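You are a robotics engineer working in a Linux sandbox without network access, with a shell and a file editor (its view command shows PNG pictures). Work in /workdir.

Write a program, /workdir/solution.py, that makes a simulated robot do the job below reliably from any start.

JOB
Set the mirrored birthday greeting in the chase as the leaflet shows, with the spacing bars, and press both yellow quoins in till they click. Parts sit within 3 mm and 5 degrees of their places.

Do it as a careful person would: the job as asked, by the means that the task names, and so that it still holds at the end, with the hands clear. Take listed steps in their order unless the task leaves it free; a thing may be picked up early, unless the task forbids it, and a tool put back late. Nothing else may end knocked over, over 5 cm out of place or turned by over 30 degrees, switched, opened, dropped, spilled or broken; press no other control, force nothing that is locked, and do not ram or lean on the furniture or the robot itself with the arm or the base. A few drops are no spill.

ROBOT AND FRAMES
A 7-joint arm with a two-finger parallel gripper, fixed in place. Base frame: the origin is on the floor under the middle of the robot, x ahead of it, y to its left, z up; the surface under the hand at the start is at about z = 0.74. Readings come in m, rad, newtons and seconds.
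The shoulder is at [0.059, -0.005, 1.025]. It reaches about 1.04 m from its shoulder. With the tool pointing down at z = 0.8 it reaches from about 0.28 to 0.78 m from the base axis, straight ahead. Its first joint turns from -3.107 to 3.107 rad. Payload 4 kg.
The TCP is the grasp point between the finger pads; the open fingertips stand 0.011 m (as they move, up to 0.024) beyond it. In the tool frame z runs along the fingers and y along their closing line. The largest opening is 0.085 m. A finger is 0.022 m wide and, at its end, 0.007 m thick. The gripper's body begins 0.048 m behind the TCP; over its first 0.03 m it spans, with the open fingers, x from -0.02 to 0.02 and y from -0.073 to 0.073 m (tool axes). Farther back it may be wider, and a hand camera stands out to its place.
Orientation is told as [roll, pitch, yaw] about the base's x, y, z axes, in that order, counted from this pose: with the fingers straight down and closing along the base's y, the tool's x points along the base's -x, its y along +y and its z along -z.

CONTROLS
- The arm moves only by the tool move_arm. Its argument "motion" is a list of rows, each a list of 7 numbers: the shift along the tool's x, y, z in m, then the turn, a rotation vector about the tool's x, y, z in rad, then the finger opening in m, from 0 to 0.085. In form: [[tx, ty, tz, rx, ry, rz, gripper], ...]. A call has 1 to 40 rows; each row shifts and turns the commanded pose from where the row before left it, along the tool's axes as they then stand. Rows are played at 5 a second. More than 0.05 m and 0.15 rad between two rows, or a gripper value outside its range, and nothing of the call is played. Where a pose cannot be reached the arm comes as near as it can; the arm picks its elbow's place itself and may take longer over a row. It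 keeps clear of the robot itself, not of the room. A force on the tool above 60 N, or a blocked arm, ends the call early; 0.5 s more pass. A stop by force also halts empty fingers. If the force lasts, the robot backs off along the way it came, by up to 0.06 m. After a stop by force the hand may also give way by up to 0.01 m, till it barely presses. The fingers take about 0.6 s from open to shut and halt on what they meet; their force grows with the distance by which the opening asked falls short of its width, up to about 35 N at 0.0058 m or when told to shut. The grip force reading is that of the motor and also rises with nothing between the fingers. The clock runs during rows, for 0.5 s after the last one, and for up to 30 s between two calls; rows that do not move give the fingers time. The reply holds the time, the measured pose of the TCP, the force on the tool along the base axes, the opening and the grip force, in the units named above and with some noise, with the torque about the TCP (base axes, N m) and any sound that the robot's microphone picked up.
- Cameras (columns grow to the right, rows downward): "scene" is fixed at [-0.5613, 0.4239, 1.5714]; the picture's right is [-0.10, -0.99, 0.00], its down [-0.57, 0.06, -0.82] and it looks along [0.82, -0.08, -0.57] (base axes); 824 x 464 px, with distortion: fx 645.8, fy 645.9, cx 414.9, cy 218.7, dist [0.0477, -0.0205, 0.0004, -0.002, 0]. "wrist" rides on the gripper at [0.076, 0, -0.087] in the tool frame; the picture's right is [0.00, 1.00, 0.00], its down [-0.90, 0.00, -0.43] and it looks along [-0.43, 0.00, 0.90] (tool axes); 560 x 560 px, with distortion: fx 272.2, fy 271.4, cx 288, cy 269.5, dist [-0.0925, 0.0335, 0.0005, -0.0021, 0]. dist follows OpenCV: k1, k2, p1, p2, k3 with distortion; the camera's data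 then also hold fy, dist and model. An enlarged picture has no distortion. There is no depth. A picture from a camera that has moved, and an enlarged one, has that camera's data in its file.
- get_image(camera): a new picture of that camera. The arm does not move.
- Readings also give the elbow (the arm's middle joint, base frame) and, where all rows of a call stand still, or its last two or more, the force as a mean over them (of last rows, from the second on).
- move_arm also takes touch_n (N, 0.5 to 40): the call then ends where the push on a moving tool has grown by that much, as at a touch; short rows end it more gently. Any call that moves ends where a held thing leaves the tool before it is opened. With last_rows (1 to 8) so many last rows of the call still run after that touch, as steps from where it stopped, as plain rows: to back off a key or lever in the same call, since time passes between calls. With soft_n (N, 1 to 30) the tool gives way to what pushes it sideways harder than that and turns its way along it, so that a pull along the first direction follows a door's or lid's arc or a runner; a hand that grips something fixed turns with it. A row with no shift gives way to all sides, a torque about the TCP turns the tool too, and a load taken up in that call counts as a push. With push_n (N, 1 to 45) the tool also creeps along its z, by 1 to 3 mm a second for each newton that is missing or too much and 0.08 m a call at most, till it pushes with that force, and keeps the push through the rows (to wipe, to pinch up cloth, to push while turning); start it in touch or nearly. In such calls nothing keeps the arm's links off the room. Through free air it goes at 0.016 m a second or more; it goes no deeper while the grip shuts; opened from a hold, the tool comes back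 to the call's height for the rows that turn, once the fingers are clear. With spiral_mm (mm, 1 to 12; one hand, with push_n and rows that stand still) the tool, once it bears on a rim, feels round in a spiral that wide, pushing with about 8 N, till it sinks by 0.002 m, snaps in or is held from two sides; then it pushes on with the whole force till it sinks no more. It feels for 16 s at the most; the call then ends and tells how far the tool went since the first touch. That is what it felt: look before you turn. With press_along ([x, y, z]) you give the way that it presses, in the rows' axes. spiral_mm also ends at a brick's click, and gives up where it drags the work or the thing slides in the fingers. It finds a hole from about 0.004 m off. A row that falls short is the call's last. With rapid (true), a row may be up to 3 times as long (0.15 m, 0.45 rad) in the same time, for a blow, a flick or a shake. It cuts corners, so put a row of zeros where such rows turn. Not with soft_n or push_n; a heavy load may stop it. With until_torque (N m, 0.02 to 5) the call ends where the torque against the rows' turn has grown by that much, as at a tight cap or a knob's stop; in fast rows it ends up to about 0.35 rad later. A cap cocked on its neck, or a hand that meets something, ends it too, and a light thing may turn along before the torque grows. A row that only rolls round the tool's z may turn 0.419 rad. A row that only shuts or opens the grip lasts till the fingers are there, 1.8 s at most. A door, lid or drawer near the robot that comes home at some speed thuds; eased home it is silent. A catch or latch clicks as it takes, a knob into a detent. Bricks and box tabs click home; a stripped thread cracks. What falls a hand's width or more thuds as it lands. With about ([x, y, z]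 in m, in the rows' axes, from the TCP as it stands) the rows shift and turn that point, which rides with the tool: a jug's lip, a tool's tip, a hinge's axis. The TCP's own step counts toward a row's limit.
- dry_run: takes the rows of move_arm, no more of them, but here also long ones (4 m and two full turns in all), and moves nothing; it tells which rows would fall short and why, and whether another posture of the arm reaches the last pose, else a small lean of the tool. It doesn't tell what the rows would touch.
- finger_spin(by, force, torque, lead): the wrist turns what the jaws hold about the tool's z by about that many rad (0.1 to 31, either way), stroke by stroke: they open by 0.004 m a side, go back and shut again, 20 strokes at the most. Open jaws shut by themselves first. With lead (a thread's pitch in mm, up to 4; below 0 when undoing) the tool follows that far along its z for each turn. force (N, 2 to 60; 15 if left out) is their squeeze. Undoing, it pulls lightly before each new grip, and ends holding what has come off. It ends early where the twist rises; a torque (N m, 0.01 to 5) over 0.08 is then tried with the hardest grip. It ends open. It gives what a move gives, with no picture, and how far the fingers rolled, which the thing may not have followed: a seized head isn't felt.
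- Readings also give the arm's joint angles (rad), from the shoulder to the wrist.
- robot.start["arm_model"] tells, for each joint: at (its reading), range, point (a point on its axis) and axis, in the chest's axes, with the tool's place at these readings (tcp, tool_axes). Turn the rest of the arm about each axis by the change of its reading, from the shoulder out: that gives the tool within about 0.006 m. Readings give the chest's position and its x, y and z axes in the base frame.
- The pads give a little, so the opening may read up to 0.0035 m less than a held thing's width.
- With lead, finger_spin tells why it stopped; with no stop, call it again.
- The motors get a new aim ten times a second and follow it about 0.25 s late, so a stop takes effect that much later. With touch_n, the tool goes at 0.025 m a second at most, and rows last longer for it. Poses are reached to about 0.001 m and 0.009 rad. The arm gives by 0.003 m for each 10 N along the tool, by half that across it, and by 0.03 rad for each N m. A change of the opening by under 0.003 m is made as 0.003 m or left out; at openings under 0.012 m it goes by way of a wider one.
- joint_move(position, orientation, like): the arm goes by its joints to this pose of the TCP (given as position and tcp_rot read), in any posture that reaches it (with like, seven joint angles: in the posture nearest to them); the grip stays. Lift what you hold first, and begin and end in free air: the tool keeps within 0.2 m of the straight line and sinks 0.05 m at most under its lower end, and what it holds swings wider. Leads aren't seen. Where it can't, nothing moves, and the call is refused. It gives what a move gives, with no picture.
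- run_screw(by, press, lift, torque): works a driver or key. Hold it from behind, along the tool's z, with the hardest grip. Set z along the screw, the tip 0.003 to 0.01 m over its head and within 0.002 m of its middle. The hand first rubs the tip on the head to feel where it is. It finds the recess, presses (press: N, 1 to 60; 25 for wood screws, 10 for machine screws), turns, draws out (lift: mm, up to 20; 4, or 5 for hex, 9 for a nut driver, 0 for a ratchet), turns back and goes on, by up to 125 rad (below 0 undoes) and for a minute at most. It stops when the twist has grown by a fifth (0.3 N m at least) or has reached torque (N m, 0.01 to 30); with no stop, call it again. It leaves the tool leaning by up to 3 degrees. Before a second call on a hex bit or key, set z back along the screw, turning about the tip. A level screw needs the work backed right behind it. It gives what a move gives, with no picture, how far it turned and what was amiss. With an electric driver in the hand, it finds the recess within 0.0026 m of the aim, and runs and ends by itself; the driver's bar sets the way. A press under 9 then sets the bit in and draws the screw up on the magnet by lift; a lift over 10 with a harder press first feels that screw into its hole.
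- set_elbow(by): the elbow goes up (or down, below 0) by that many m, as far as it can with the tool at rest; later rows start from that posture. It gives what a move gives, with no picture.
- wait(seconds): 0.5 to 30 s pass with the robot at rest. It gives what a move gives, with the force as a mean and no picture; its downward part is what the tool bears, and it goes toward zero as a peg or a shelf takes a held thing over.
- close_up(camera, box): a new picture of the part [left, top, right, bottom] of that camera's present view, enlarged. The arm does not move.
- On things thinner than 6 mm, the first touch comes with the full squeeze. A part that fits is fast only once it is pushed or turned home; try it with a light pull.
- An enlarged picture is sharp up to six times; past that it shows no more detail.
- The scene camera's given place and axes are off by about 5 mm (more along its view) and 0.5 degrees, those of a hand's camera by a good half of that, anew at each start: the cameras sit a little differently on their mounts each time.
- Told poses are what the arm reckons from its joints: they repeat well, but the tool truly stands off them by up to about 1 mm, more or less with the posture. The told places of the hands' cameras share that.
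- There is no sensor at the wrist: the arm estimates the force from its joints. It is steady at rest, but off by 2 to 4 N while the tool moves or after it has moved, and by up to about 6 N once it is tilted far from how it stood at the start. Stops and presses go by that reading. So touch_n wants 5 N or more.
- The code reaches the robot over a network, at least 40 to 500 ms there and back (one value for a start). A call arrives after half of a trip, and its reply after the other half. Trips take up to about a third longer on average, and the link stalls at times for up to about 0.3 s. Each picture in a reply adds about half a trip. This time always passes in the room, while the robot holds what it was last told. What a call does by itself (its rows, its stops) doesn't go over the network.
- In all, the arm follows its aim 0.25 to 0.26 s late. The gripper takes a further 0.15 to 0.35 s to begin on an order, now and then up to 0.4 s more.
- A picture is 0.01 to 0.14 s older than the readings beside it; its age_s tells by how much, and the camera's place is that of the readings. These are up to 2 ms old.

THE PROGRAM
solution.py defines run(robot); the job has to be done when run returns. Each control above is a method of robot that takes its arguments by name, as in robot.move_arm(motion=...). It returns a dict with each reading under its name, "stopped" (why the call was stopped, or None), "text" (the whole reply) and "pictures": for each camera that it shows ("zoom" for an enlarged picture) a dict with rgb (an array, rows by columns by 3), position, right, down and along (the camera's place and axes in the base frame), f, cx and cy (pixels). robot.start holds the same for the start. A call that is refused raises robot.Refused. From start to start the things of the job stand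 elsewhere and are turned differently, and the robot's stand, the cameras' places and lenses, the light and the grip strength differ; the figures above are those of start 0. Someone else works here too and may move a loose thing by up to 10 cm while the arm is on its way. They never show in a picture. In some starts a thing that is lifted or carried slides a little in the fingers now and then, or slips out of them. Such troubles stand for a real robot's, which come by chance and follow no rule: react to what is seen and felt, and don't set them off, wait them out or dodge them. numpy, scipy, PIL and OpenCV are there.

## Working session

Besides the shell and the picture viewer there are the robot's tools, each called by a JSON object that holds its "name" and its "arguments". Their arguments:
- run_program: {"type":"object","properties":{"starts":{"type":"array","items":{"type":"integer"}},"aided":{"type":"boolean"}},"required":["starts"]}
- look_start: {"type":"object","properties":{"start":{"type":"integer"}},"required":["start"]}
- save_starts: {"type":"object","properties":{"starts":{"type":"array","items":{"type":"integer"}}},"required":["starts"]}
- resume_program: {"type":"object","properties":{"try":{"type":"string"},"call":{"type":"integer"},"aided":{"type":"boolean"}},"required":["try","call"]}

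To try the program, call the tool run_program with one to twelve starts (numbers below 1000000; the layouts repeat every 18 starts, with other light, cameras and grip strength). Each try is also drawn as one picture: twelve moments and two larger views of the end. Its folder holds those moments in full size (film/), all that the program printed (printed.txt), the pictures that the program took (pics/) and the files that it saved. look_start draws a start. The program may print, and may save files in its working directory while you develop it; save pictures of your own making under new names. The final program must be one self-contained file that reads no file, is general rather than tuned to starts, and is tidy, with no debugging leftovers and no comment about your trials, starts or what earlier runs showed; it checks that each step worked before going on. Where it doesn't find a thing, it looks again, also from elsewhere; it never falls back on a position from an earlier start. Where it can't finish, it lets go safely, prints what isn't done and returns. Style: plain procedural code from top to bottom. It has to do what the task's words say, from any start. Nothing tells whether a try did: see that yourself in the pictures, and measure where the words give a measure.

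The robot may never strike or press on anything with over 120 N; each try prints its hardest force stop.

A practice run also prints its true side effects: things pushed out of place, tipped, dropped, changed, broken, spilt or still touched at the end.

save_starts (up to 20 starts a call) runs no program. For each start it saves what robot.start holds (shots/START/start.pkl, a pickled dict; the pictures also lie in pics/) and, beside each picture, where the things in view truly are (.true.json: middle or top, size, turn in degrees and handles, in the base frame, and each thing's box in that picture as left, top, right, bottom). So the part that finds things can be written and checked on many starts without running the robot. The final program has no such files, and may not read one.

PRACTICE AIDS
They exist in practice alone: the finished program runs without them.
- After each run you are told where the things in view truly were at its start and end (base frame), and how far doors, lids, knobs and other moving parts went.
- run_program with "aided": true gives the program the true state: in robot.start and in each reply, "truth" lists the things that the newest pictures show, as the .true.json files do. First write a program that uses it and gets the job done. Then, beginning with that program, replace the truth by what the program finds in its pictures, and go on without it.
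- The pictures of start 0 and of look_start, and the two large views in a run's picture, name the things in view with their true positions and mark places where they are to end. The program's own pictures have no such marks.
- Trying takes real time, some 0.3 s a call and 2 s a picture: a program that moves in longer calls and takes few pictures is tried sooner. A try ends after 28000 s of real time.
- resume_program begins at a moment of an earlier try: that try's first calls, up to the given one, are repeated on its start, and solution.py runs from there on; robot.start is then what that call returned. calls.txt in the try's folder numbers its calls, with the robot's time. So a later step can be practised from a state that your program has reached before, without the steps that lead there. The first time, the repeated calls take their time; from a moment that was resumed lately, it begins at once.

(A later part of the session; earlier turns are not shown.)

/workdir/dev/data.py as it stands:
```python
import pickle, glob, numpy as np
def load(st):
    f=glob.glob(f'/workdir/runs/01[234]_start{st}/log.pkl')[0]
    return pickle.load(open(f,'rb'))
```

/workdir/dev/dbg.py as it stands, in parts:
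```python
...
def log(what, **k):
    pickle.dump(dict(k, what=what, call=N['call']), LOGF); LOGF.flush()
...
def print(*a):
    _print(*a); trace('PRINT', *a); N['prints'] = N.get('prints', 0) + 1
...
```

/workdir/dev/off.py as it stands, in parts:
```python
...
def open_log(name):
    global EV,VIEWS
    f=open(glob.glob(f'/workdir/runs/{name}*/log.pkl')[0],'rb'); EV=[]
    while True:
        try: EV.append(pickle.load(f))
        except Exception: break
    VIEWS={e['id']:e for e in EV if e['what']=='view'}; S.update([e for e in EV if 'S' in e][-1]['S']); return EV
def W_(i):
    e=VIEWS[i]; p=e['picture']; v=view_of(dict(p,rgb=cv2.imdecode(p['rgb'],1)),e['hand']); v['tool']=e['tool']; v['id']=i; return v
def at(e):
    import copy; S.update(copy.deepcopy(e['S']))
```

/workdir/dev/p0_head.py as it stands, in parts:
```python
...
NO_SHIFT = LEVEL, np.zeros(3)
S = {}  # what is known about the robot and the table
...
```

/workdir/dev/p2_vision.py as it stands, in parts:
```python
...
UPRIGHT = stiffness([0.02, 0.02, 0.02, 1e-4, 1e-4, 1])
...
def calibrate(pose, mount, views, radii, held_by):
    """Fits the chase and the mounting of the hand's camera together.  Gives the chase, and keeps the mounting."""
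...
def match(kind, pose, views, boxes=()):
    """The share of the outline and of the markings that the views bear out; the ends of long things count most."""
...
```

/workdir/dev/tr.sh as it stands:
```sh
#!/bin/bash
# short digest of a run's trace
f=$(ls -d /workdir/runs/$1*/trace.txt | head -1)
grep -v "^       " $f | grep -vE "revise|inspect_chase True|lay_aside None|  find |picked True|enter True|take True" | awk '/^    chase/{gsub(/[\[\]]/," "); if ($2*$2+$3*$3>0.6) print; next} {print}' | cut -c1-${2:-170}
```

{"name": "run_program", "arguments": {"starts": [95,101,73,74,81,82,85,88]}}

```text
start 95: the program ran to its end; ended at 1913 s after 844 calls; force stops 0; side effects: none; picture: runs/030_start95/film.png
truly, at the start (base frame, m): steel chase middle [0.571, 0.383, 0.75], turned -46.0 degrees; star block middle [0.619, 0.077, 0.756], turned -144.0 degrees; letter h block middle [0.285, 0.569, 0.761], turned 55.0 degrees; letter a block middle [0.216, 0.464, 0.752], turned -139.0 degrees; letter p block middle [0.176, 0.542, 0.761], turned 106.0 degrees; letter p block middle [0.694, 0.105, 0.761], turned 131.0 degrees; letter y block middle [0.409, 0.565, 0.761], turned 104.0 degrees; star block middle [0.438, 0.485, 0.761], turned 173.0 degrees; letter b block middle [0.472, 0.565, 0.761], turned -32.0 degrees; letter i block middle [0.303, 0.49, 0.761], turned 28.0 degrees; letter r block middle [0.834, 0.042, 0.755], turned 175.0 degrees; letter t block middle [0.261, 0.513, 0.761], turned -35.0 degrees; letter h block middle [0.292, 0.683, 0.761], turned -63.0 degrees; letter d block middle [0.603, 0.166, 0.761], turned 171.0 degrees; letter a block middle [0.256, 0.642, 0.761], turned -140.0 degrees; letter y block middle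 [0.35, 0.51, 0.761], turned 64.0 degrees
truly, at the end (base frame, m): steel chase middle [0.571, 0.383, 0.75], turned -46.0 degrees; star block middle [0.554, 0.458, 0.758], turned -46.0 degrees; letter h block middle [0.639, 0.37, 0.758], turned -46.0 degrees; letter a block middle [0.536, 0.407, 0.758], turned -46.0 degrees; letter p block middle [0.59, 0.421, 0.758], turned -46.0 degrees; letter p block middle [0.604, 0.406, 0.758], turned -46.0 degrees; letter y block middle [0.518, 0.427, 0.758], turned -46.0 degrees; star block middle [0.657, 0.351, 0.758], turned -46.0 degrees; letter b block middle [0.625, 0.314, 0.758], turned -46.0 degrees; letter i block middle [0.614, 0.327, 0.758], turned 134.0 degrees; letter r block middle [0.601, 0.339, 0.758], turned -46.0 degrees; letter t block middle [0.587, 0.355, 0.758], turned -46.0 degrees; letter h block middle [0.571, 0.371, 0.758], turned -46.0 degrees; letter d block middle [0.554, 0.389, 0.758], turned -46.0 degrees; letter a block middle [0.621, 0.389, 0.758], turned -46.0 degrees; letter y block middle [0.574, 0.438, 0.758], turned -46.0 degrees
The forme is set and both quoins have clicked.
steps 52 calls 844 views 219 cpu 77

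start 101: the program ran to its end; ended at 1830 s after 900 calls; force stops 0; side effects: none; picture: runs/030_start101/film.png
truly, at the start (base frame, m): steel chase middle [0.543, 0.301, 0.75], turned -43.0 degrees; star block middle [0.796, 0.021, 0.761], turned 107.0 degrees; letter h block middle [0.281, 0.539, 0.761], turned -74.0 degrees; letter a block middle [0.237, 0.506, 0.761], turned 55.0 degrees; letter p block middle [0.376, 0.397, 0.761], turned 33.0 degrees; letter p block middle [0.678, -0.082, 0.752], turned -60.0 degrees; letter y block middle [0.303, 0.407, 0.761], turned -48.0 degrees; star block middle [0.47, 0.443, 0.761], turned -29.0 degrees; letter b block middle [0.436, 0.596, 0.751], turned -51.0 degrees; letter i block middle [0.234, 0.383, 0.752], turned 107.0 degrees; letter r block middle [0.791, -0.07, 0.752], turned -50.0 degrees; letter t block middle [0.177, 0.441, 0.752], turned -93.0 degrees; letter h block middle [0.366, 0.617, 0.761], turned -111.0 degrees; letter d block middle [0.688, 0.223, 0.758], turned -86.0 degrees; letter a block middle [0.346, 0.364, 0.761], turned -44.0 degrees; letter y block middle [0.404, 0.462, 0.761], turned -145.0 degrees
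truly, at the end (base frame, m): steel chase middle [0.543, 0.301, 0.75], turned -43.0 degrees; star block middle [0.631, 0.273, 0.758], turned -43.0 degrees; letter h block middle [0.611, 0.291, 0.758], turned -43.0 degrees; letter a block middle [0.593, 0.309, 0.758], turned -43.0 degrees; letter p block middle [0.575, 0.325, 0.758], turned -43.0 degrees; letter p block middle [0.56, 0.34, 0.758], turned -43.0 degrees; letter y block middle [0.543, 0.356, 0.758], turned -43.0 degrees; star block middle [0.522, 0.375, 0.758], turned -43.0 degrees; letter b block middle [0.601, 0.235, 0.758], turned -43.0 degrees; letter i block middle [0.589, 0.247, 0.758], turned 137.0 degrees; letter r block middle [0.576, 0.259, 0.758], turned -43.0 degrees; letter t block middle [0.56, 0.273, 0.758], turned -43.0 degrees; letter h block middle [0.544, 0.288, 0.758], turned -43.0 degrees; letter d block middle [0.526, 0.305, 0.758], turned -43.0 degrees; letter a block middle [0.507, 0.323, 0.758], turned -43.0 degrees; letter y block middle [0.488, 0.341, 0.758], turned -43.0 degrees
The forme is set and both quoins have clicked.
steps 49 calls 900 views 239 cpu 87

start 73: the program ran to its end; ended at 1743 s after 810 calls; force stops 0; side effects: none; picture: runs/030_start73/film.png
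truly, at the start (base frame, m): steel chase middle [0.483, -0.178, 0.75], turned 165.0 degrees; star block middle [0.273, -0.6, 0.752], turned -49.0 degrees; letter h block middle [0.292, 0.126, 0.756], turned -119.0 degrees; letter a block middle [0.434, 0.133, 0.761], turned -151.0 degrees; letter p block middle [0.459, 0.242, 0.758], turned -39.0 degrees; letter p block middle [0.283, -0.482, 0.752], turned 37.0 degrees; letter y block middle [0.529, 0.123, 0.761], turned 9.0 degrees; star block middle [0.488, 0.004, 0.761], turned -42.0 degrees; letter b block middle [0.528, 0.052, 0.761], turned 84.0 degrees; letter i block middle [0.344, 0.102, 0.761], turned -13.0 degrees; letter r block middle [0.382, -0.554, 0.761], turned -6.0 degrees; letter t block middle [0.351, 0.188, 0.761], turned 28.0 degrees; letter h block middle [0.547, 0.2, 0.761], turned -66.0 degrees; letter d block middle [0.349, -0.309, 0.752], turned -78.0 degrees; letter a block middle [0.35, 0.021, 0.761], turned -91.0 degrees; letter y block middle [0.407, 0.03, 0.761], turned 71.0 degrees
truly, at the end (base frame, m): steel chase middle [0.483, -0.178, 0.75], turned 165.0 degrees; star block middle [0.535, -0.234, 0.758], turned 165.0 degrees; letter h block middle [0.476, -0.168, 0.758], turned 165.0 degrees; letter a block middle [0.442, -0.208, 0.758], turned 165.0 degrees; letter p block middle [0.465, -0.215, 0.758], turned 165.0 degrees; letter p block middle [0.486, -0.22, 0.758], turned 165.0 degrees; letter y block middle [0.55, -0.188, 0.758], turned 165.0 degrees; star block middle [0.392, -0.195, 0.758], turned 165.0 degrees; letter b block middle [0.4, -0.147, 0.758], turned 165.0 degrees; letter i block middle [0.417, -0.152, 0.758], turned -15.0 degrees; letter r block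 middle [0.434, -0.156, 0.758], turned 165.0 degrees; letter t block middle [0.454, -0.162, 0.758], turned 165.0 degrees; letter h block middle [0.418, -0.202, 0.758], turned 165.0 degrees; letter d block middle [0.499, -0.174, 0.758], turned 165.0 degrees; letter a block middle [0.524, -0.181, 0.758], turned 165.0 degrees; letter y block middle [0.508, -0.226, 0.758], turned 165.0 degrees
The forme is set and both quoins have clicked.
steps 47 calls 810 views 206 cpu 103

start 74: the program ran to its end; ended at 1260 s after 518 calls; force stops 0; side effects: none; picture: runs/030_start74/film.png
truly, at the start (base frame, m): steel chase middle [0.434, 0.418, 0.75], turned 26.0 degrees; star block middle [0.666, 0.051, 0.761], turned -32.0 degrees; letter h block middle [0.137, 0.479, 0.752], turned 155.0 degrees; letter a block middle [0.112, 0.598, 0.761], turned -43.0 degrees; letter p block middle [0.393, 0.592, 0.761], turned -176.0 degrees; letter p block middle [0.623, 0.151, 0.761], turned -161.0 degrees; letter y block middle [0.233, 0.444, 0.761], turned 172.0 degrees; star block middle [0.206, 0.525, 0.761], turned -141.0 degrees; letter b block middle [0.312, 0.586, 0.761], turned -120.0 degrees; letter i block middle [0.27, 0.628, 0.761], turned -65.0 degrees; letter r block middle [0.525, 0.06, 0.752], turned -90.0 degrees; letter t block middle [0.222, 0.571, 0.761], turned 59.0 degrees; letter h block middle [0.334, 0.691, 0.752], turned -126.0 degrees; letter d block middle [0.538, 0.206, 0.761], turned -138.0 degrees; letter a block middle [0.158, 0.686, 0.761], turned 100.0 degrees; letter y block middle [0.211, 0.76, 0.758], turned 35.0 degrees
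truly, at the end (base frame, m): steel chase middle [0.45, 0.468, 0.75], turned 26.0 degrees; star block middle [0.666, 0.051, 0.761], turned -32.0 degrees; letter h block middle [0.141, 0.491, 0.752], turned 152.0 degrees; letter a block middle [0.128, 0.62, 0.761], turned -43.0 degrees; letter p block middle [0.401, 0.603, 0.761], turned -176.0 degrees; letter p block middle [0.623, 0.151, 0.761], turned -161.0 degrees; letter y block middle [0.241, 0.457, 0.761], turned 171.0 degrees; star block middle [0.509, 0.54, 0.758], turned 26.0 degrees; letter b block middle [0.32, 0.598, 0.761], turned -121.0 degrees; letter i block middle [0.279, 0.64, 0.761], turned -66.0 degrees; letter r block middle [0.525, 0.06, 0.752], turned -90.0 degrees; letter t block middle [0.23, 0.584, 0.761], turned 59.0 degrees; letter h block middle [0.484, 0.528, 0.758], turned 26.0 degrees; letter d block middle [0.538, 0.206, 0.761], turned -138.0 degrees; letter a block middle [0.168, 0.699, 0.761], turned 100.0 degrees; letter y block middle [0.214, 0.773, 0.757], turned 50.0 degrees
The grip on the star block missed.
The grip on the star block missed.
The grip on the star block missed.
The grip on the star block missed.
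The grip on the letter H missed.
The grip on the letter H missed.
The grip on the letter H missed.
The grip on the letter H missed.
The grip on the letter Y missed.
The grip on the letter T missed.
The grip on the letter H missed.
The grip on the letter H missed.
The grip on the letter A missed.
Not done: letter A, letter P, letter P, letter Y, star block, brown bar, letter B, letter I, letter R, letter T, letter H, letter D, letter A, letter Y, red bar, silver bar, quoin, quoin.
steps 20 calls 518 views 185 cpu 89

start 81: the program ran to its end; ended at 1897 s after 876 calls; force stops 0; side effects: none; picture: runs/030_start81/film.png
truly, at the start (base frame, m): steel chase middle [0.445, 0.358, 0.75], turned -47.0 degrees; star block middle [0.579, -0.038, 0.752], turned 175.0 degrees; letter h block middle [0.158, 0.503, 0.761], turned 38.0 degrees; letter a block middle [0.112, 0.527, 0.761], turned -43.0 degrees; letter p block middle [0.241, 0.318, 0.75], turned 90.0 degrees; letter p block middle [0.526, -0.005, 0.752], turned 12.0 degrees; letter y block middle [0.29, 0.525, 0.761], turned -135.0 degrees; star block middle [0.373, 0.515, 0.761], turned -24.0 degrees; letter b block middle [0.358, 0.572, 0.758], turned -63.0 degrees; letter i block middle [0.216, 0.562, 0.761], turned 136.0 degrees; letter r block middle [0.537, 0.096, 0.761], turned -87.0 degrees; letter t block middle [0.113, 0.456, 0.758], turned 175.0 degrees; letter h block middle [0.272, 0.639, 0.761], turned 141.0 degrees; letter d block middle [0.513, 0.158, 0.761], turned 98.0 degrees; letter a block middle [0.289, 0.433, 0.761], turned -42.0 degrees; letter y block middle [0.196, 0.409, 0.761], turned 155.0 degrees
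truly, at the end (base frame, m): steel chase middle [0.445, 0.358, 0.75], turned -47.0 degrees; star block middle [0.43, 0.433, 0.758], turned -47.0 degrees; letter h block middle [0.513, 0.343, 0.758], turned -47.0 degrees; letter a block middle [0.495, 0.362, 0.758], turned -47.0 degrees; letter p block middle [0.465, 0.395, 0.758], turned -47.0 degrees; letter p block middle [0.479, 0.379, 0.758], turned -47.0 degrees; letter y block middle [0.393, 0.402, 0.758], turned -47.0 degrees; star block middle [0.531, 0.323, 0.758], turned -47.0 degrees; letter b block middle [0.498, 0.288, 0.758], turned -47.0 degrees; letter i block middle [0.487, 0.3, 0.758], turned -47.0 degrees; letter r block middle [0.475, 0.313, 0.758], turned -47.0 degrees; letter t block middle [0.46, 0.329, 0.758], turned -47.0 degrees; letter h block middle [0.445, 0.345, 0.758], turned -47.0 degrees; letter d block middle [0.429, 0.363, 0.758], turned -47.0 degrees; letter a block middle [0.411, 0.382, 0.758], turned -47.0 degrees; letter y block middle [0.449, 0.412, 0.758], turned -47.0 degrees
The grip on the letter P missed.
The forme is set and both quoins have clicked.
steps 52 calls 876 views 232 cpu 81

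start 82: the program ran to its end; ended at 2045 s after 911 calls; force stops 0; side effects: none; picture: runs/030_start82/film.png
truly, at the start (base frame, m): steel chase middle [0.528, -0.039, 0.75], turned -92.0 degrees; star block middle [0.343, -0.384, 0.757], turned 155.0 degrees; letter h block middle [0.335, 0.349, 0.752], turned -142.0 degrees; letter a block middle [0.336, 0.269, 0.752], turned -55.0 degrees; letter p block middle [0.574, 0.274, 0.761], turned -164.0 degrees; letter p block middle [0.397, -0.459, 0.75], turned -96.0 degrees; letter y block middle [0.402, 0.223, 0.761], turned -93.0 degrees; star block middle [0.574, 0.219, 0.761], turned -178.0 degrees; letter b block middle [0.568, 0.136, 0.761], turned -67.0 degrees; letter i block middle [0.469, 0.276, 0.761], turned -176.0 degrees; letter r block middle [0.313, -0.457, 0.752], turned -166.0 degrees; letter t block middle [0.415, 0.324, 0.761], turned -48.0 degrees; letter h block middle [0.556, 0.365, 0.761], turned 72.0 degrees; letter d block middle [0.331, -0.232, 0.752], turned -162.0 degrees; letter a block middle [0.402, 0.163, 0.761], turned -89.0 degrees; letter y block middle [0.502, 0.225, 0.761], turned -63.0 degrees
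truly, at the end (base frame, m): steel chase middle [0.595, -0.06, 0.75], turned -91.0 degrees; star block middle [0.633, -0.144, 0.758], turned -91.0 degrees; letter h block middle [0.587, -0.069, 0.758], turned -91.0 degrees; letter a block middle [0.634, -0.092, 0.758], turned -91.0 degrees; letter p block middle [0.635, -0.068, 0.758], turned -91.0 degrees; letter p block middle [0.635, -0.047, 0.758], turned -91.0 degrees; letter y block middle [0.635, -0.023, 0.758], turned -91.0 degrees; star block middle [0.636, 0.005, 0.758], turned -91.0 degrees; letter b block middle [0.585, -0.147, 0.758], turned -91.0 degrees; letter i block middle [0.585, -0.13, 0.758], turned -91.0 degrees; letter r block middle [0.586, -0.113, 0.758], turned -91.0 degrees; letter t block middle [0.586, -0.091, 0.758], turned -91.0 degrees; letter h block middle [0.634, -0.117, 0.758], turned -91.0 degrees; letter d block middle [0.587, -0.045, 0.758], turned -91.0 degrees; letter a block middle [0.587, -0.019, 0.758], turned -91.0 degrees; letter y block middle [0.588, 0.008, 0.758], turned -91.0 degrees
The forme is set and both quoins have clicked.
steps 52 calls 911 views 247 cpu 99

start 85: the program ran to its end; ended at 1783 s after 859 calls; force stops 0; side effects: none; picture: runs/030_start85/film.png
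truly, at the start (base frame, m): steel chase middle [0.462, 0.421, 0.75], turned -53.0 degrees; star block middle [0.602, -0.02, 0.752], turned 179.0 degrees; letter h block middle [0.219, 0.62, 0.761], turned -54.0 degrees; letter a block middle [0.088, 0.572, 0.758], turned 72.0 degrees; letter p block middle [0.363, 0.595, 0.761], turned -4.0 degrees; letter p block middle [0.601, 0.079, 0.761], turned -147.0 degrees; letter y block middle [0.199, 0.523, 0.761], turned -52.0 degrees; star block middle [0.297, 0.529, 0.761], turned -45.0 degrees; letter b block middle [0.157, 0.723, 0.751], turned -56.0 degrees; letter i block middle [0.18, 0.665, 0.761], turned -44.0 degrees; letter r block middle [0.533, 0.068, 0.752], turned -15.0 degrees; letter t block middle [0.157, 0.593, 0.761], turned 157.0 degrees; letter h block middle [0.121, 0.632, 0.761], turned 155.0 degrees; letter d block middle [0.516, 0.214, 0.761], turned 120.0 degrees; letter a block middle [0.28, 0.591, 0.761], turned 156.0 degrees; letter y block middle [0.298, 0.695, 0.761], turned 85.0 degrees
truly, at the end (base frame, m): steel chase middle [0.462, 0.421, 0.75], turned -53.0 degrees; star block middle [0.544, 0.378, 0.758], turned -53.0 degrees; letter h block middle [0.461, 0.408, 0.758], turned -53.0 degrees; letter a block middle [0.43, 0.449, 0.758], turned -53.0 degrees; letter p block middle [0.485, 0.456, 0.758], turned -53.0 degrees; letter p block middle [0.498, 0.439, 0.758], turned -53.0 degrees; letter y block middle [0.471, 0.475, 0.758], turned -53.0 degrees; star block middle [0.454, 0.497, 0.758], turned -53.0 degrees; letter b block middle [0.508, 0.346, 0.758], turned -53.0 degrees; letter i block middle [0.498, 0.36, 0.758], turned -53.0 degrees; letter r block middle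 [0.487, 0.374, 0.758], turned -53.0 degrees; letter t block middle [0.474, 0.391, 0.758], turned -53.0 degrees; letter h block middle [0.528, 0.4, 0.758], turned -53.0 degrees; letter d block middle [0.446, 0.428, 0.758], turned -53.0 degrees; letter a block middle [0.512, 0.42, 0.758], turned -53.0 degrees; letter y block middle [0.414, 0.47, 0.758], turned -53.0 degrees
The forme is set and both quoins have clicked.
steps 51 calls 859 views 223 cpu 90

start 88: the program ran to its end; ended at 1866 s after 901 calls; force stops 0; side effects: none; picture: runs/030_start88/film.png
truly, at the start (base frame, m): steel chase middle [0.495, 0.323, 0.75], turned 58.0 degrees; star block middle [0.679, -0.128, 0.752], turned 2.0 degrees; letter h block middle [0.255, 0.598, 0.761], turned 127.0 degrees; letter a block middle [0.148, 0.491, 0.761], turned -43.0 degrees; letter p block middle [0.334, 0.514, 0.761], turned -37.0 degrees; letter p block middle [0.579, 0.008, 0.761], turned 124.0 degrees; letter y block middle [0.088, 0.476, 0.757], turned 135.0 degrees; star block middle [0.33, 0.419, 0.761], turned -41.0 degrees; letter b block middle [0.376, 0.482, 0.761], turned 12.0 degrees; letter i block middle [0.296, 0.552, 0.761], turned -146.0 degrees; letter r block middle [0.517, -0.013, 0.752], turned -78.0 degrees; letter t block middle [0.17, 0.354, 0.752], turned 174.0 degrees; letter h block middle [0.395, 0.566, 0.752], turned -154.0 degrees; letter d block middle [0.466, 0.063, 0.752], turned 139.0 degrees; letter a block middle [0.267, 0.34, 0.761], turned -74.0 degrees; letter y block middle [0.272, 0.455, 0.761], turned -15.0 degrees
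truly, at the end (base frame, m): steel chase middle [0.495, 0.323, 0.75], turned 58.0 degrees; star block middle [0.426, 0.288, 0.758], turned 58.0 degrees; letter h block middle [0.49, 0.392, 0.758], turned 58.0 degrees; letter a block middle [0.477, 0.37, 0.758], turned 58.0 degrees; letter p block middle [0.453, 0.332, 0.758], turned 58.0 degrees; letter p block middle [0.464, 0.35, 0.758], turned 58.0 degrees; letter y block middle [0.441, 0.312, 0.758], turned 58.0 degrees; star block middle [0.505, 0.415, 0.758], turned 58.0 degrees; letter b block middle [0.548, 0.393, 0.758], turned 58.0 degrees; letter i block middle [0.539, 0.379, 0.758], turned -122.0 degrees; letter r block middle [0.53, 0.364, 0.758], turned 58.0 degrees; letter t block middle [0.518, 0.346, 0.758], turned 58.0 degrees; letter h block middle [0.507, 0.327, 0.758], turned 58.0 degrees; letter d block middle [0.494, 0.306, 0.758], turned 58.0 degrees; letter a block middle [0.48, 0.284, 0.758], turned 58.0 degrees; letter y block middle [0.466, 0.261, 0.758], turned 58.0 degrees
The grip on the letter A missed.
The forme is set and both quoins have clicked.
steps 56 calls 901 views 239 cpu 103
```

```bash
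cd /workdir/dev; ./tr.sh 030_start74 160 | head -70;  awk '/^STEP 0/,/^STEP 2 /' /workdir/runs/030_start74/trace.txt | cut -c1-210 | head -40
```

```text
  gauge (np.True_, np.float64(0.7476570709250924), array([-2.81,  3.39, -3.4 ]), array([0.43, 0.42, 0.76]), [(array([0.7 , 0.64, 0.85]), array([-0.78, -0.39,  0
STEP 0 call 69 slot 0 * None None cpu 18
  examine *:0.88 at(205.9,525.4,20.2) y-140.7 t0
  pick *:0.88 at(205.9,525.4,20.2) y-140.7 t0 lean 0 w 36 open 54 askew 0 tip [0.  0.  0.5]
PRINT The grip on the star block missed.
  picked False
  take False
    chase  35.8  38.05  -0.39
STEP 1 call 92 slot 0 * None None cpu 21
  examine *:0.84 at(201.3,531.2,20.5) y-140.7 t0
  pick *:0.84 at(201.3,531.2,20.5) y-140.7 t0 lean 0 w 36 open 54 askew 0 tip [4.  0.  0.5]
PRINT The grip on the star block missed.
  picked False
  take False
STEP 2 call 108 slot 0 * None None cpu 23
  examine *:0.88 at(199.3,534.4,20.2) y-140.8 t0
  pick *:0.88 at(199.3,534.4,20.2) y-140.8 t0 lean 0 w 36 open 54 askew 0 tip [-4.   0.   0.5]
PRINT The grip on the star block missed.
  picked False
  take False
STEP 3 call 124 slot 0 * None None cpu 24
  examine *:0.87 at(199.5,533.6,20.1) y-140.2 t0
  pick *:0.87 at(199.5,533.6,20.1) y-140.2 t0 lean 0 w 36 open 54 askew 0 tip [0.  0.  0.5]
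PRINT The grip on the star block missed.
  picked False
  take False
STEP 4 call 137 slot 0 * None None cpu 26
  examine *:0.87 at(199.3,533.9,20.2) y-139.9 t0
  pick *:0.87 at(199.3,533.9,20.2) y-139.9 t0 lean 15 w 36 open 54 askew 0 tip [0.  0.  2.5]
    load 51 True shift [1.75 1.02 0.21] turn [ 0.02  0.91 -0.25]
STEP 5 call 157 slot 0 * *:1.00 in(78.7,28.3,6.5) y0.4 t0 [ -4.93 -11.37   0.  ] cpu 28
  push_for (0, array([78.7 , -3.16,  4.  ]), array([ 0.  , 14.56, -0.  ]), -90)
  push_for (0, array([50.2, 39.6,  4. ]), array([8.1, 0. , 0. ]), 180)
STEP 6 call 169 slot 1 H None None cpu 30
  examine None
  examine H:0.82 at(136.8,480.3,11.2) y154.8 t0
  pick H:0.82 at(136.8,480.3,11.2) y154.8 t0 lean 0 w 36 open 54 askew 0 tip [4.  0.  0.5]
PRINT The grip on the letter H missed.
  picked False
  take False
STEP 7 call 194 slot 1 H None None cpu 35
  examine H:0.83 at(137.1,482.1,11.4) y154.4 t0
  pick H:0.83 at(137.1,482.1,11.4) y154.4 t0 lean 0 w 36 open 54 askew 0 tip [0.  0.  2.5]
PRINT The grip on the letter H missed.
  picked False
  take False
STEP 8 call 208 slot 1 H None None cpu 37
  examine H:0.82 at(138.7,485.1,11.3) y153.9 t0
  pick H:0.82 at(138.7,485.1,11.3) y153.9 t0 lean 0 w 36 open 54 askew 0 tip [-4.   0.   2.5]
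PRINT The grip on the letter H missed.
  picked False
  take False
STEP 9 call 222 slot 1 H None None cpu 39
  examine H:0.84 at(138.9,486.7,11.5) y152.8 t0
  pick H:0.84 at(138.9,486.7,11.5) y152.8 t0 lean 9 w 36 open 54 askew 0.15 tip [0.  0.  0.5]
PRINT The grip on the letter H missed.
  picked False
  take False
STEP 10 call 235 slot 1 H None None cpu 41
  examine None
  examine P:0.83 at(622.3,151.5,19.5) y-160.8 t0
  examine A:0.92 at(166.3,698.4,20.2) y99.7 t0
  examine None
  examine P:0.73 at(399.7,602.2,22.1) y-176.7 t1
  examine B:0.78 at(319.6,598.1,20.0) y-120.9 t0
  examine *:0.86 at(665.4,51.9,20.2) y-32.5 t0
  examine R:0.78 at(525.2,60.8,11.2) y-90.0 t1
  examine D:0.79 at(537.6,206.4,19.8) y-137.5 t0
  examine Y:0.47 at(335.2,692.0,13.8) y157.8 t91
  pick Y:0.47 at(335.2,692.0,13.8) y157.8 t91 lean 14 w 36 open 54 askew 0 tip [-5.  0.  0.]
STEP 0 call 69 slot 0 * None None cpu 18
       70 move 15 t 180.3 p [214.6 429.1 865.6] F [-0.7, 0.1, 2.1] w 0.0851 j [ 0.06 -0.49]  
       72 move 10 t 183.8 p [114.  547.9 865.4] F [0.6, -0.1, -0.1] w 0.0851 j [ 0.07 -0.72]  
    revise [29, 30] 0.14 0.5s 19 > 19 T:0.90 at(221.4,572.0,20.0) y59.0 t0 | *:0.88 at(205.9,525.4,20.2) y-140.7 t0
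  examine *:0.88 at(205.9,525.4,20.2) y-140.7 t0
  find *:0.88 at(205.9,525.4,20.2) y-140.7 t0
  pick *:0.88 at(205.9,525.4,20.2) y-140.7 t0 lean 0 w 36 open 54 askew 0 tip [0.  0.  0.5]
       74 move 26 t 191.1 p [206.2 525.1 804.9] F [-2.1, 0.1, 0.2] w 0.0543 j [-0.7   2.05]  
       75 set_ 0 t 193.4 p [206.1 525.4 805.1] F [-2.1, -0.8, 0.9] w 0.0543 j [-0.1   2.46]  
       76 move 5 touch_n=7 t 195.3 p [206.2 525.  791.4] F [-0.9, -0.1, 0.3] w 0.0543 j [-0.11  2.45]  
       77 move 3 t 198.0 p [207.8 526.5 796. ] F [-0.2, -2.7, 6.7] w 0.0 j [-0.11  2.46]  
       78 move 3 t 201.3 p [207.2 527.  796.6] F [-1.8, -1.5, 0.4] w 0.0535 j [-0.11  2.46]  
       79 move 3 t 202.8 p [206.3 525.7 814. ] F [-1.6, -0.4, 0.0] w 0.054 j [-0.12  2.45]  
PRINT The grip on the star block missed.
  picked False
  take False
  lay_aside None
       80 move 30 t 210.1 p [424.2 330.8 921.3] F [-1.5, -0.9, 0.8] w 0.0851 j [0.81 0.13]  
       81 set_ 0 t 212.5 p [424.6 331.1 921.1] F [-1.4, 0.1, 0.2] w 0.0851 j [ 0.13 -0.22]  
       83 move 10 t 215.9 p [358.5 465.7 920.4] F [-0.8, -1.1, 0.7] w 0.0851 j [ 0.11 -0.49]  
       85 move 15 t 220.8 p [ 520.2  312.8 1119.9] F [-1.5, -0.3, 1.0] w 0.0851 j [0.04 0.26]  
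       87 move 14 t 225.1 p [ 318.2  492.3 1120.7] F [-1.2, -0.1, 0.6] w 0.0851 j [-0.   -0.24]  
    chase [35.8  38.05] -0.39
       89 move 13 t 229.8 p [440.3 380.6 920.8] F [-0.7, 0.5, 1.6] w 0.0851 j [ 0.11 -0.28]  
       91 move 10 t 233.3 p [375.6 516.6 920.1] F [0.6, 0.6, 1.2] w 0.0851 j [ 0.1  -0.53]  
    chase [ 0.07 -0.11] -0.00
    revise [35, 36] 0.27 0.8s 19 > 19 
  inspect_chase True
STEP 1 call 92 slot 0 * None None cpu 21
       93 move 11 t 237.8 p [213.6 431.  864.6] F [-0.4, -0.5, 0.7] w 0.0851 j [ 0.04 -0.52]  
       95 move 10 t 241.2 p [114.8 550.5 864.7] F [-0.8, 0.7, 0.6] w 0.0851 j [ 0.04 -0.77]  
    revise [37, 38] 0.14 0.6s 19 > 19 T:0.88 at(221.3,571.8,20.4) y59.1 t0 | *:0.84 at(201.3,531.2,20.5) y-140.7 t0
  examine *:0.84 at(201.3,531.2,20.5) y-140.7 t0
  find *:0.84 at(201.3,531.2,20.5) y-140.7 t0
  pick *:0.84 at(201.3,531.2,20.5) y-140.7 t0 lean 0 w 36 open 54 askew 0 tip [4.  0.  0.5]
       97 move 26 t 248.7 p [198.2 529.  804.3] F [-0.3, 0.9, 1.9] w 0.0543 j [-0.72  2.02]  
       98 set_ 0 t 250.9 p [198.2 529.1 804.5] F [-0.6, 0.6, 1.8] w 0.0543 j [-0.18  2.39]  
       99 move 5 touch_n=7 t 252.8 p [198.2 529.  791.6] F [-0.9, 0.9, 2.4] w 0.0543 j [-0.18  2.38]  
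       100 move 3 t 255.1 p [199.  529.6 795.9] F [-0.1, -0.5, 8.0] w 0.0 j [-0.18  2.38]  
       101 move 3 t 257.6 p [198.9 529.7 795.8] F [-0.6, 0.2, 1.0] w 0.0543 j [-0.18  2.38]  
```

View /workdir/runs/030_start74/film.png

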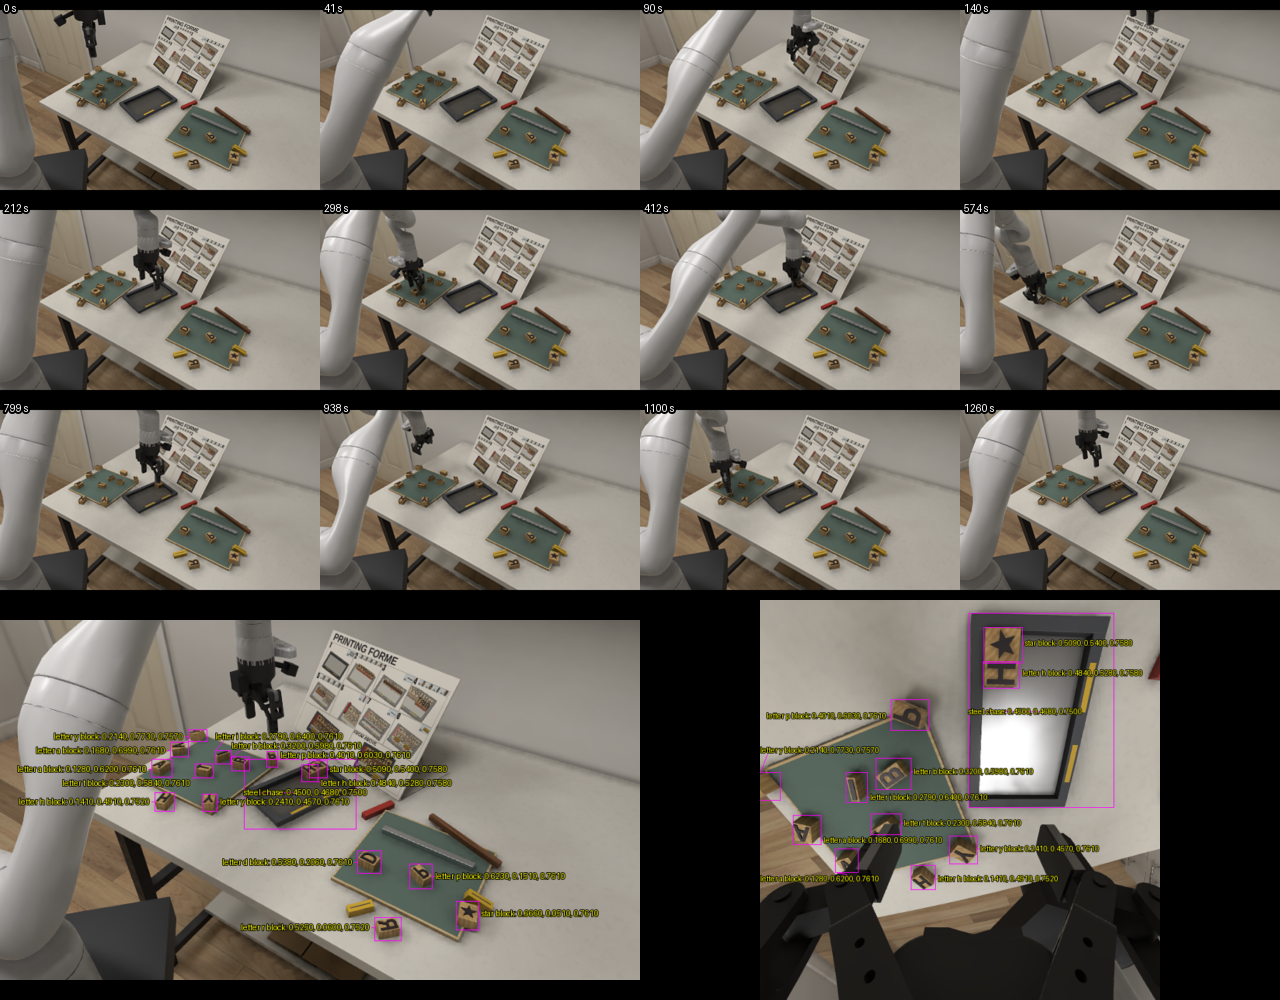

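```bash
cd /workdir/dev; awk '/gauge/{exit} {print}' /workdir/runs/030_start74/trace.txt | tail -12 | cut -c1-200; for f in /workdir/runs/030*/trace.txt; do grep gauge $f | sed 's/np.float64//g; s/array//g' | cut -c1-200; done
cat > t32.py <<'EOF'
exec(open('/workdir/dev/off.py').read())
for run in sorted(glob.glob('/workdir/runs/0[23][23890]_*/log.pkl')):
    run=run.split('/')[-2]
    open_log(run); st=[e for e in EV if e['what']=='step']
    if not st or VIEWS.get(0) is None or any(e['what']=='step' and e['step']>0 for e in EV[:3]): continue
    at(st[0]); C=S['chase']; n=8 if run<'030' else 12
    if not all(i in VIEWS for i in range(n,n+9)): continue
    V=[W_(i) for i in range(n,n+9)]
    a=calibrate(C,NO_SHIFT,V[:5],(10, 8, 6, 5, 4, 3, 2, 1.4, 1, 1),UPRIGHT); ma=match('chase',a,V[:5])
    b=calibrate(a,S['mount'],V,(3, 2, 1.4, 1, 1, 0.7, 0.7),UPRIGHT)
    print(run,f"touch {S['table']*1e3:.1f} vision5 {a[1][2]*1e3-10:.1f} ({ma:.2f}) vision9 {b[1][2]*1e3-10:.1f} ({match('chase',b,V):.2f})")
EOF
python3 t32.py
```

```text
       37 move 12 t 89.9 p [512.2 506.5 932.6] F [-0.1, 0.2, -0.3] w 0.0851 j [ 0.44 -1.83]  
       38 set_ 0 t 91.1 p [512.2 506.5 932.7] F [-0.3, 0.1, -0.3] w 0.0851 j [ 0.44 -1.83]  
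       40 move 39 t 100.4 p [55.6 50.5 84.1] F [-2.4, 0.4, 1.0] w 0.0851 j [-0.47  2.47]  
       41 set_ 0 t 102.0 p [55.6 50.5 84.1] F [-2.4, 0.7, 0.9] w 0.0851 j [-0.45  2.48]  
       43 move 9 t 105.5 p [ 56.1 -51.2  83.2] F [-0.8, 0.2, 0.5] w 0.0851 j [-0.47  2.61]  
       44 set_ 0 t 107.4 p [ 55.9 -50.9  83.2] F [0.0, 0.2, 1.0] w 0.0851 j [-0.06  2.84]  
       46 move 28 t 114.5 p [-55.  -50.9  83.1] F [-1.3, 1.1, 0.5] w 0.0851 j [0.75 0.19]  
       47 set_ 0 t 116.5 p [-54.8 -51.   82.9] F [-2.0, 0.3, 1.0] w 0.0851 j [ 0.31 -0.1 ]  
       49 move 9 t 119.7 p [-55.6  50.4  82.9] F [-1.6, -0.8, 2.0] w 0.0851 j [ 0.31 -0.31]  
       51 move 7 t 122.6 p [ 0.3  0.  32.6] F [-1.0, 1.2, 3.3] w 0.03 j [ 0.28 -0.19]  
       52 move 25 touch_n=6 t 125.1 p [-1.   1.1 27.3] F [-1.5, 0.3, 2.4] w 0.03 j [ 0.28 -0.19] stopped in row 8: the force on the tool changed by as much as was aske 
       53 move 1 t 126.3 p [ 0.7 -2.  39.3] F [-0.4, -1.0, 0.9] w 0.03 j [ 0.28 -0.19]  
  gauge (np.True_, (0.7403818591630509), ([ 0.5 , -1.9 , -2.74]), ([0.54, 0.3 , 0.75]), [(([0.72, 0.59, 0.84]), ([-0.62, -0.59,  0.52]), (0.235))])
  gauge (np.True_, (0.7399570709250924), ([-1.34,  0.26, -0.21]), ([ 0.48, -0.18,  0.75]), [(([ 0.8 , -0.23,  0.85]), ([-0.87,  0.02,  0.5 ]), (0.235))])
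  gauge (np.True_, (0.7476570709250924), ([-2.81,  3.39, -3.4 ]), ([0.43, 0.42, 0.76]), [(([0.7 , 0.64, 0.85]), ([-0.78, -0.39,  0.49]), (0.23499999999999996))])
  gauge (np.True_, (0.7399240791870128), ([ 0.2 , -1.58,  1.47]), ([0.44, 0.36, 0.75]), [(([0.66, 0.61, 0.85]), ([-0.78, -0.38,  0.5 ]), (0.235))])
  gauge (np.True_, (0.7397902124849687), ([ 1.83,  2.33, -2.97]), ([ 0.53, -0.04,  0.75]), [(([0.87, 0.04, 0.85]), ([-0.86, -0.13,  0.49]), (0.235))])
  gauge (np.True_, (0.7402240791870128), ([-0.58,  0.36, -3.2 ]), ([0.46, 0.42, 0.75]), [(([0.65, 0.69, 0.85]), ([-0.73, -0.47,  0.5 ]), (0.235))])
  gauge (np.True_, (0.7405246532375186), ([0.94, 4.11, 4.53]), ([0.49, 0.32, 0.75]), [(([0.69, 0.59, 0.85]), ([-0.68, -0.54,  0.5 ]), (0.235))])
  gauge (np.True_, (0.7395902124849687), ([1.16, 2.  , 0.04]), ([0.57, 0.38, 0.75]), [(([0.83, 0.59, 0.85]), ([-0.68, -0.54,  0.49]), (0.235))])
022_start24 touch 739.8 vision5 739.7 (0.89) vision9 740.0 (0.89)
022_start25 touch 739.2 vision5 738.5 (0.90) vision9 738.8 (0.86)
022_start33 touch 740.1 vision5 740.7 (0.84) vision9 740.8 (0.85)
023_start36 touch 740.1 vision5 739.8 (0.91) vision9 739.8 (0.90)
023_start39 touch 739.6 vision5 740.1 (0.91) vision9 740.0 (0.90)
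023_start43 touch 739.8 vision5 740.0 (0.90) vision9 740.3 (0.86)
023_start47 touch 739.9 vision5 739.6 (0.86) vision9 740.0 (0.86)
028_start40 touch 740.0 vision5 737.4 (0.47) vision9 739.3 (0.48)
028_start54 touch 739.6 vision5 740.1 (0.91) vision9 740.3 (0.90)
028_start61 touch 739.3 vision5 739.9 (0.86) vision9 740.2 (0.87)
029_start71 touch 739.3 vision5 738.7 (0.88) vision9 738.9 (0.86)
029_start72 touch 739.9 vision5 740.2 (0.91) vision9 740.2 (0.91)
029_start76 touch 740.0 vision5 740.0 (0.91) vision9 739.9 (0.91)
029_start79 touch 739.8 vision5 740.0 (0.91) vision9 739.8 (0.90)
029_start83 touch 739.6 vision5 740.1 (0.88) vision9 740.2 (0.88)
030_start101 touch 740.4 vision5 740.9 (0.87) vision9 741.1 (0.87)
030_start73 touch 740.0 vision5 740.5 (0.90) vision9 740.5 (0.90)
030_start74 touch 747.7 vision5 740.1 (0.89) vision9 740.1 (0.89)
030_start81 touch 739.9 vision5 739.9 (0.88) vision9 740.1 (0.88)
030_start82 touch 739.8 vision5 739.3 (0.88) vision9 739.4 (0.88)
030_start85 touch 740.2 vision5 740.1 (0.88) vision9 740.7 (0.86)
030_start88 touch 740.5 vision5 740.9 (0.86) vision9 740.0 (0.84)
030_start95 touch 739.6 vision5 739.4 (0.91) vision9 739.5 (0.90)
```

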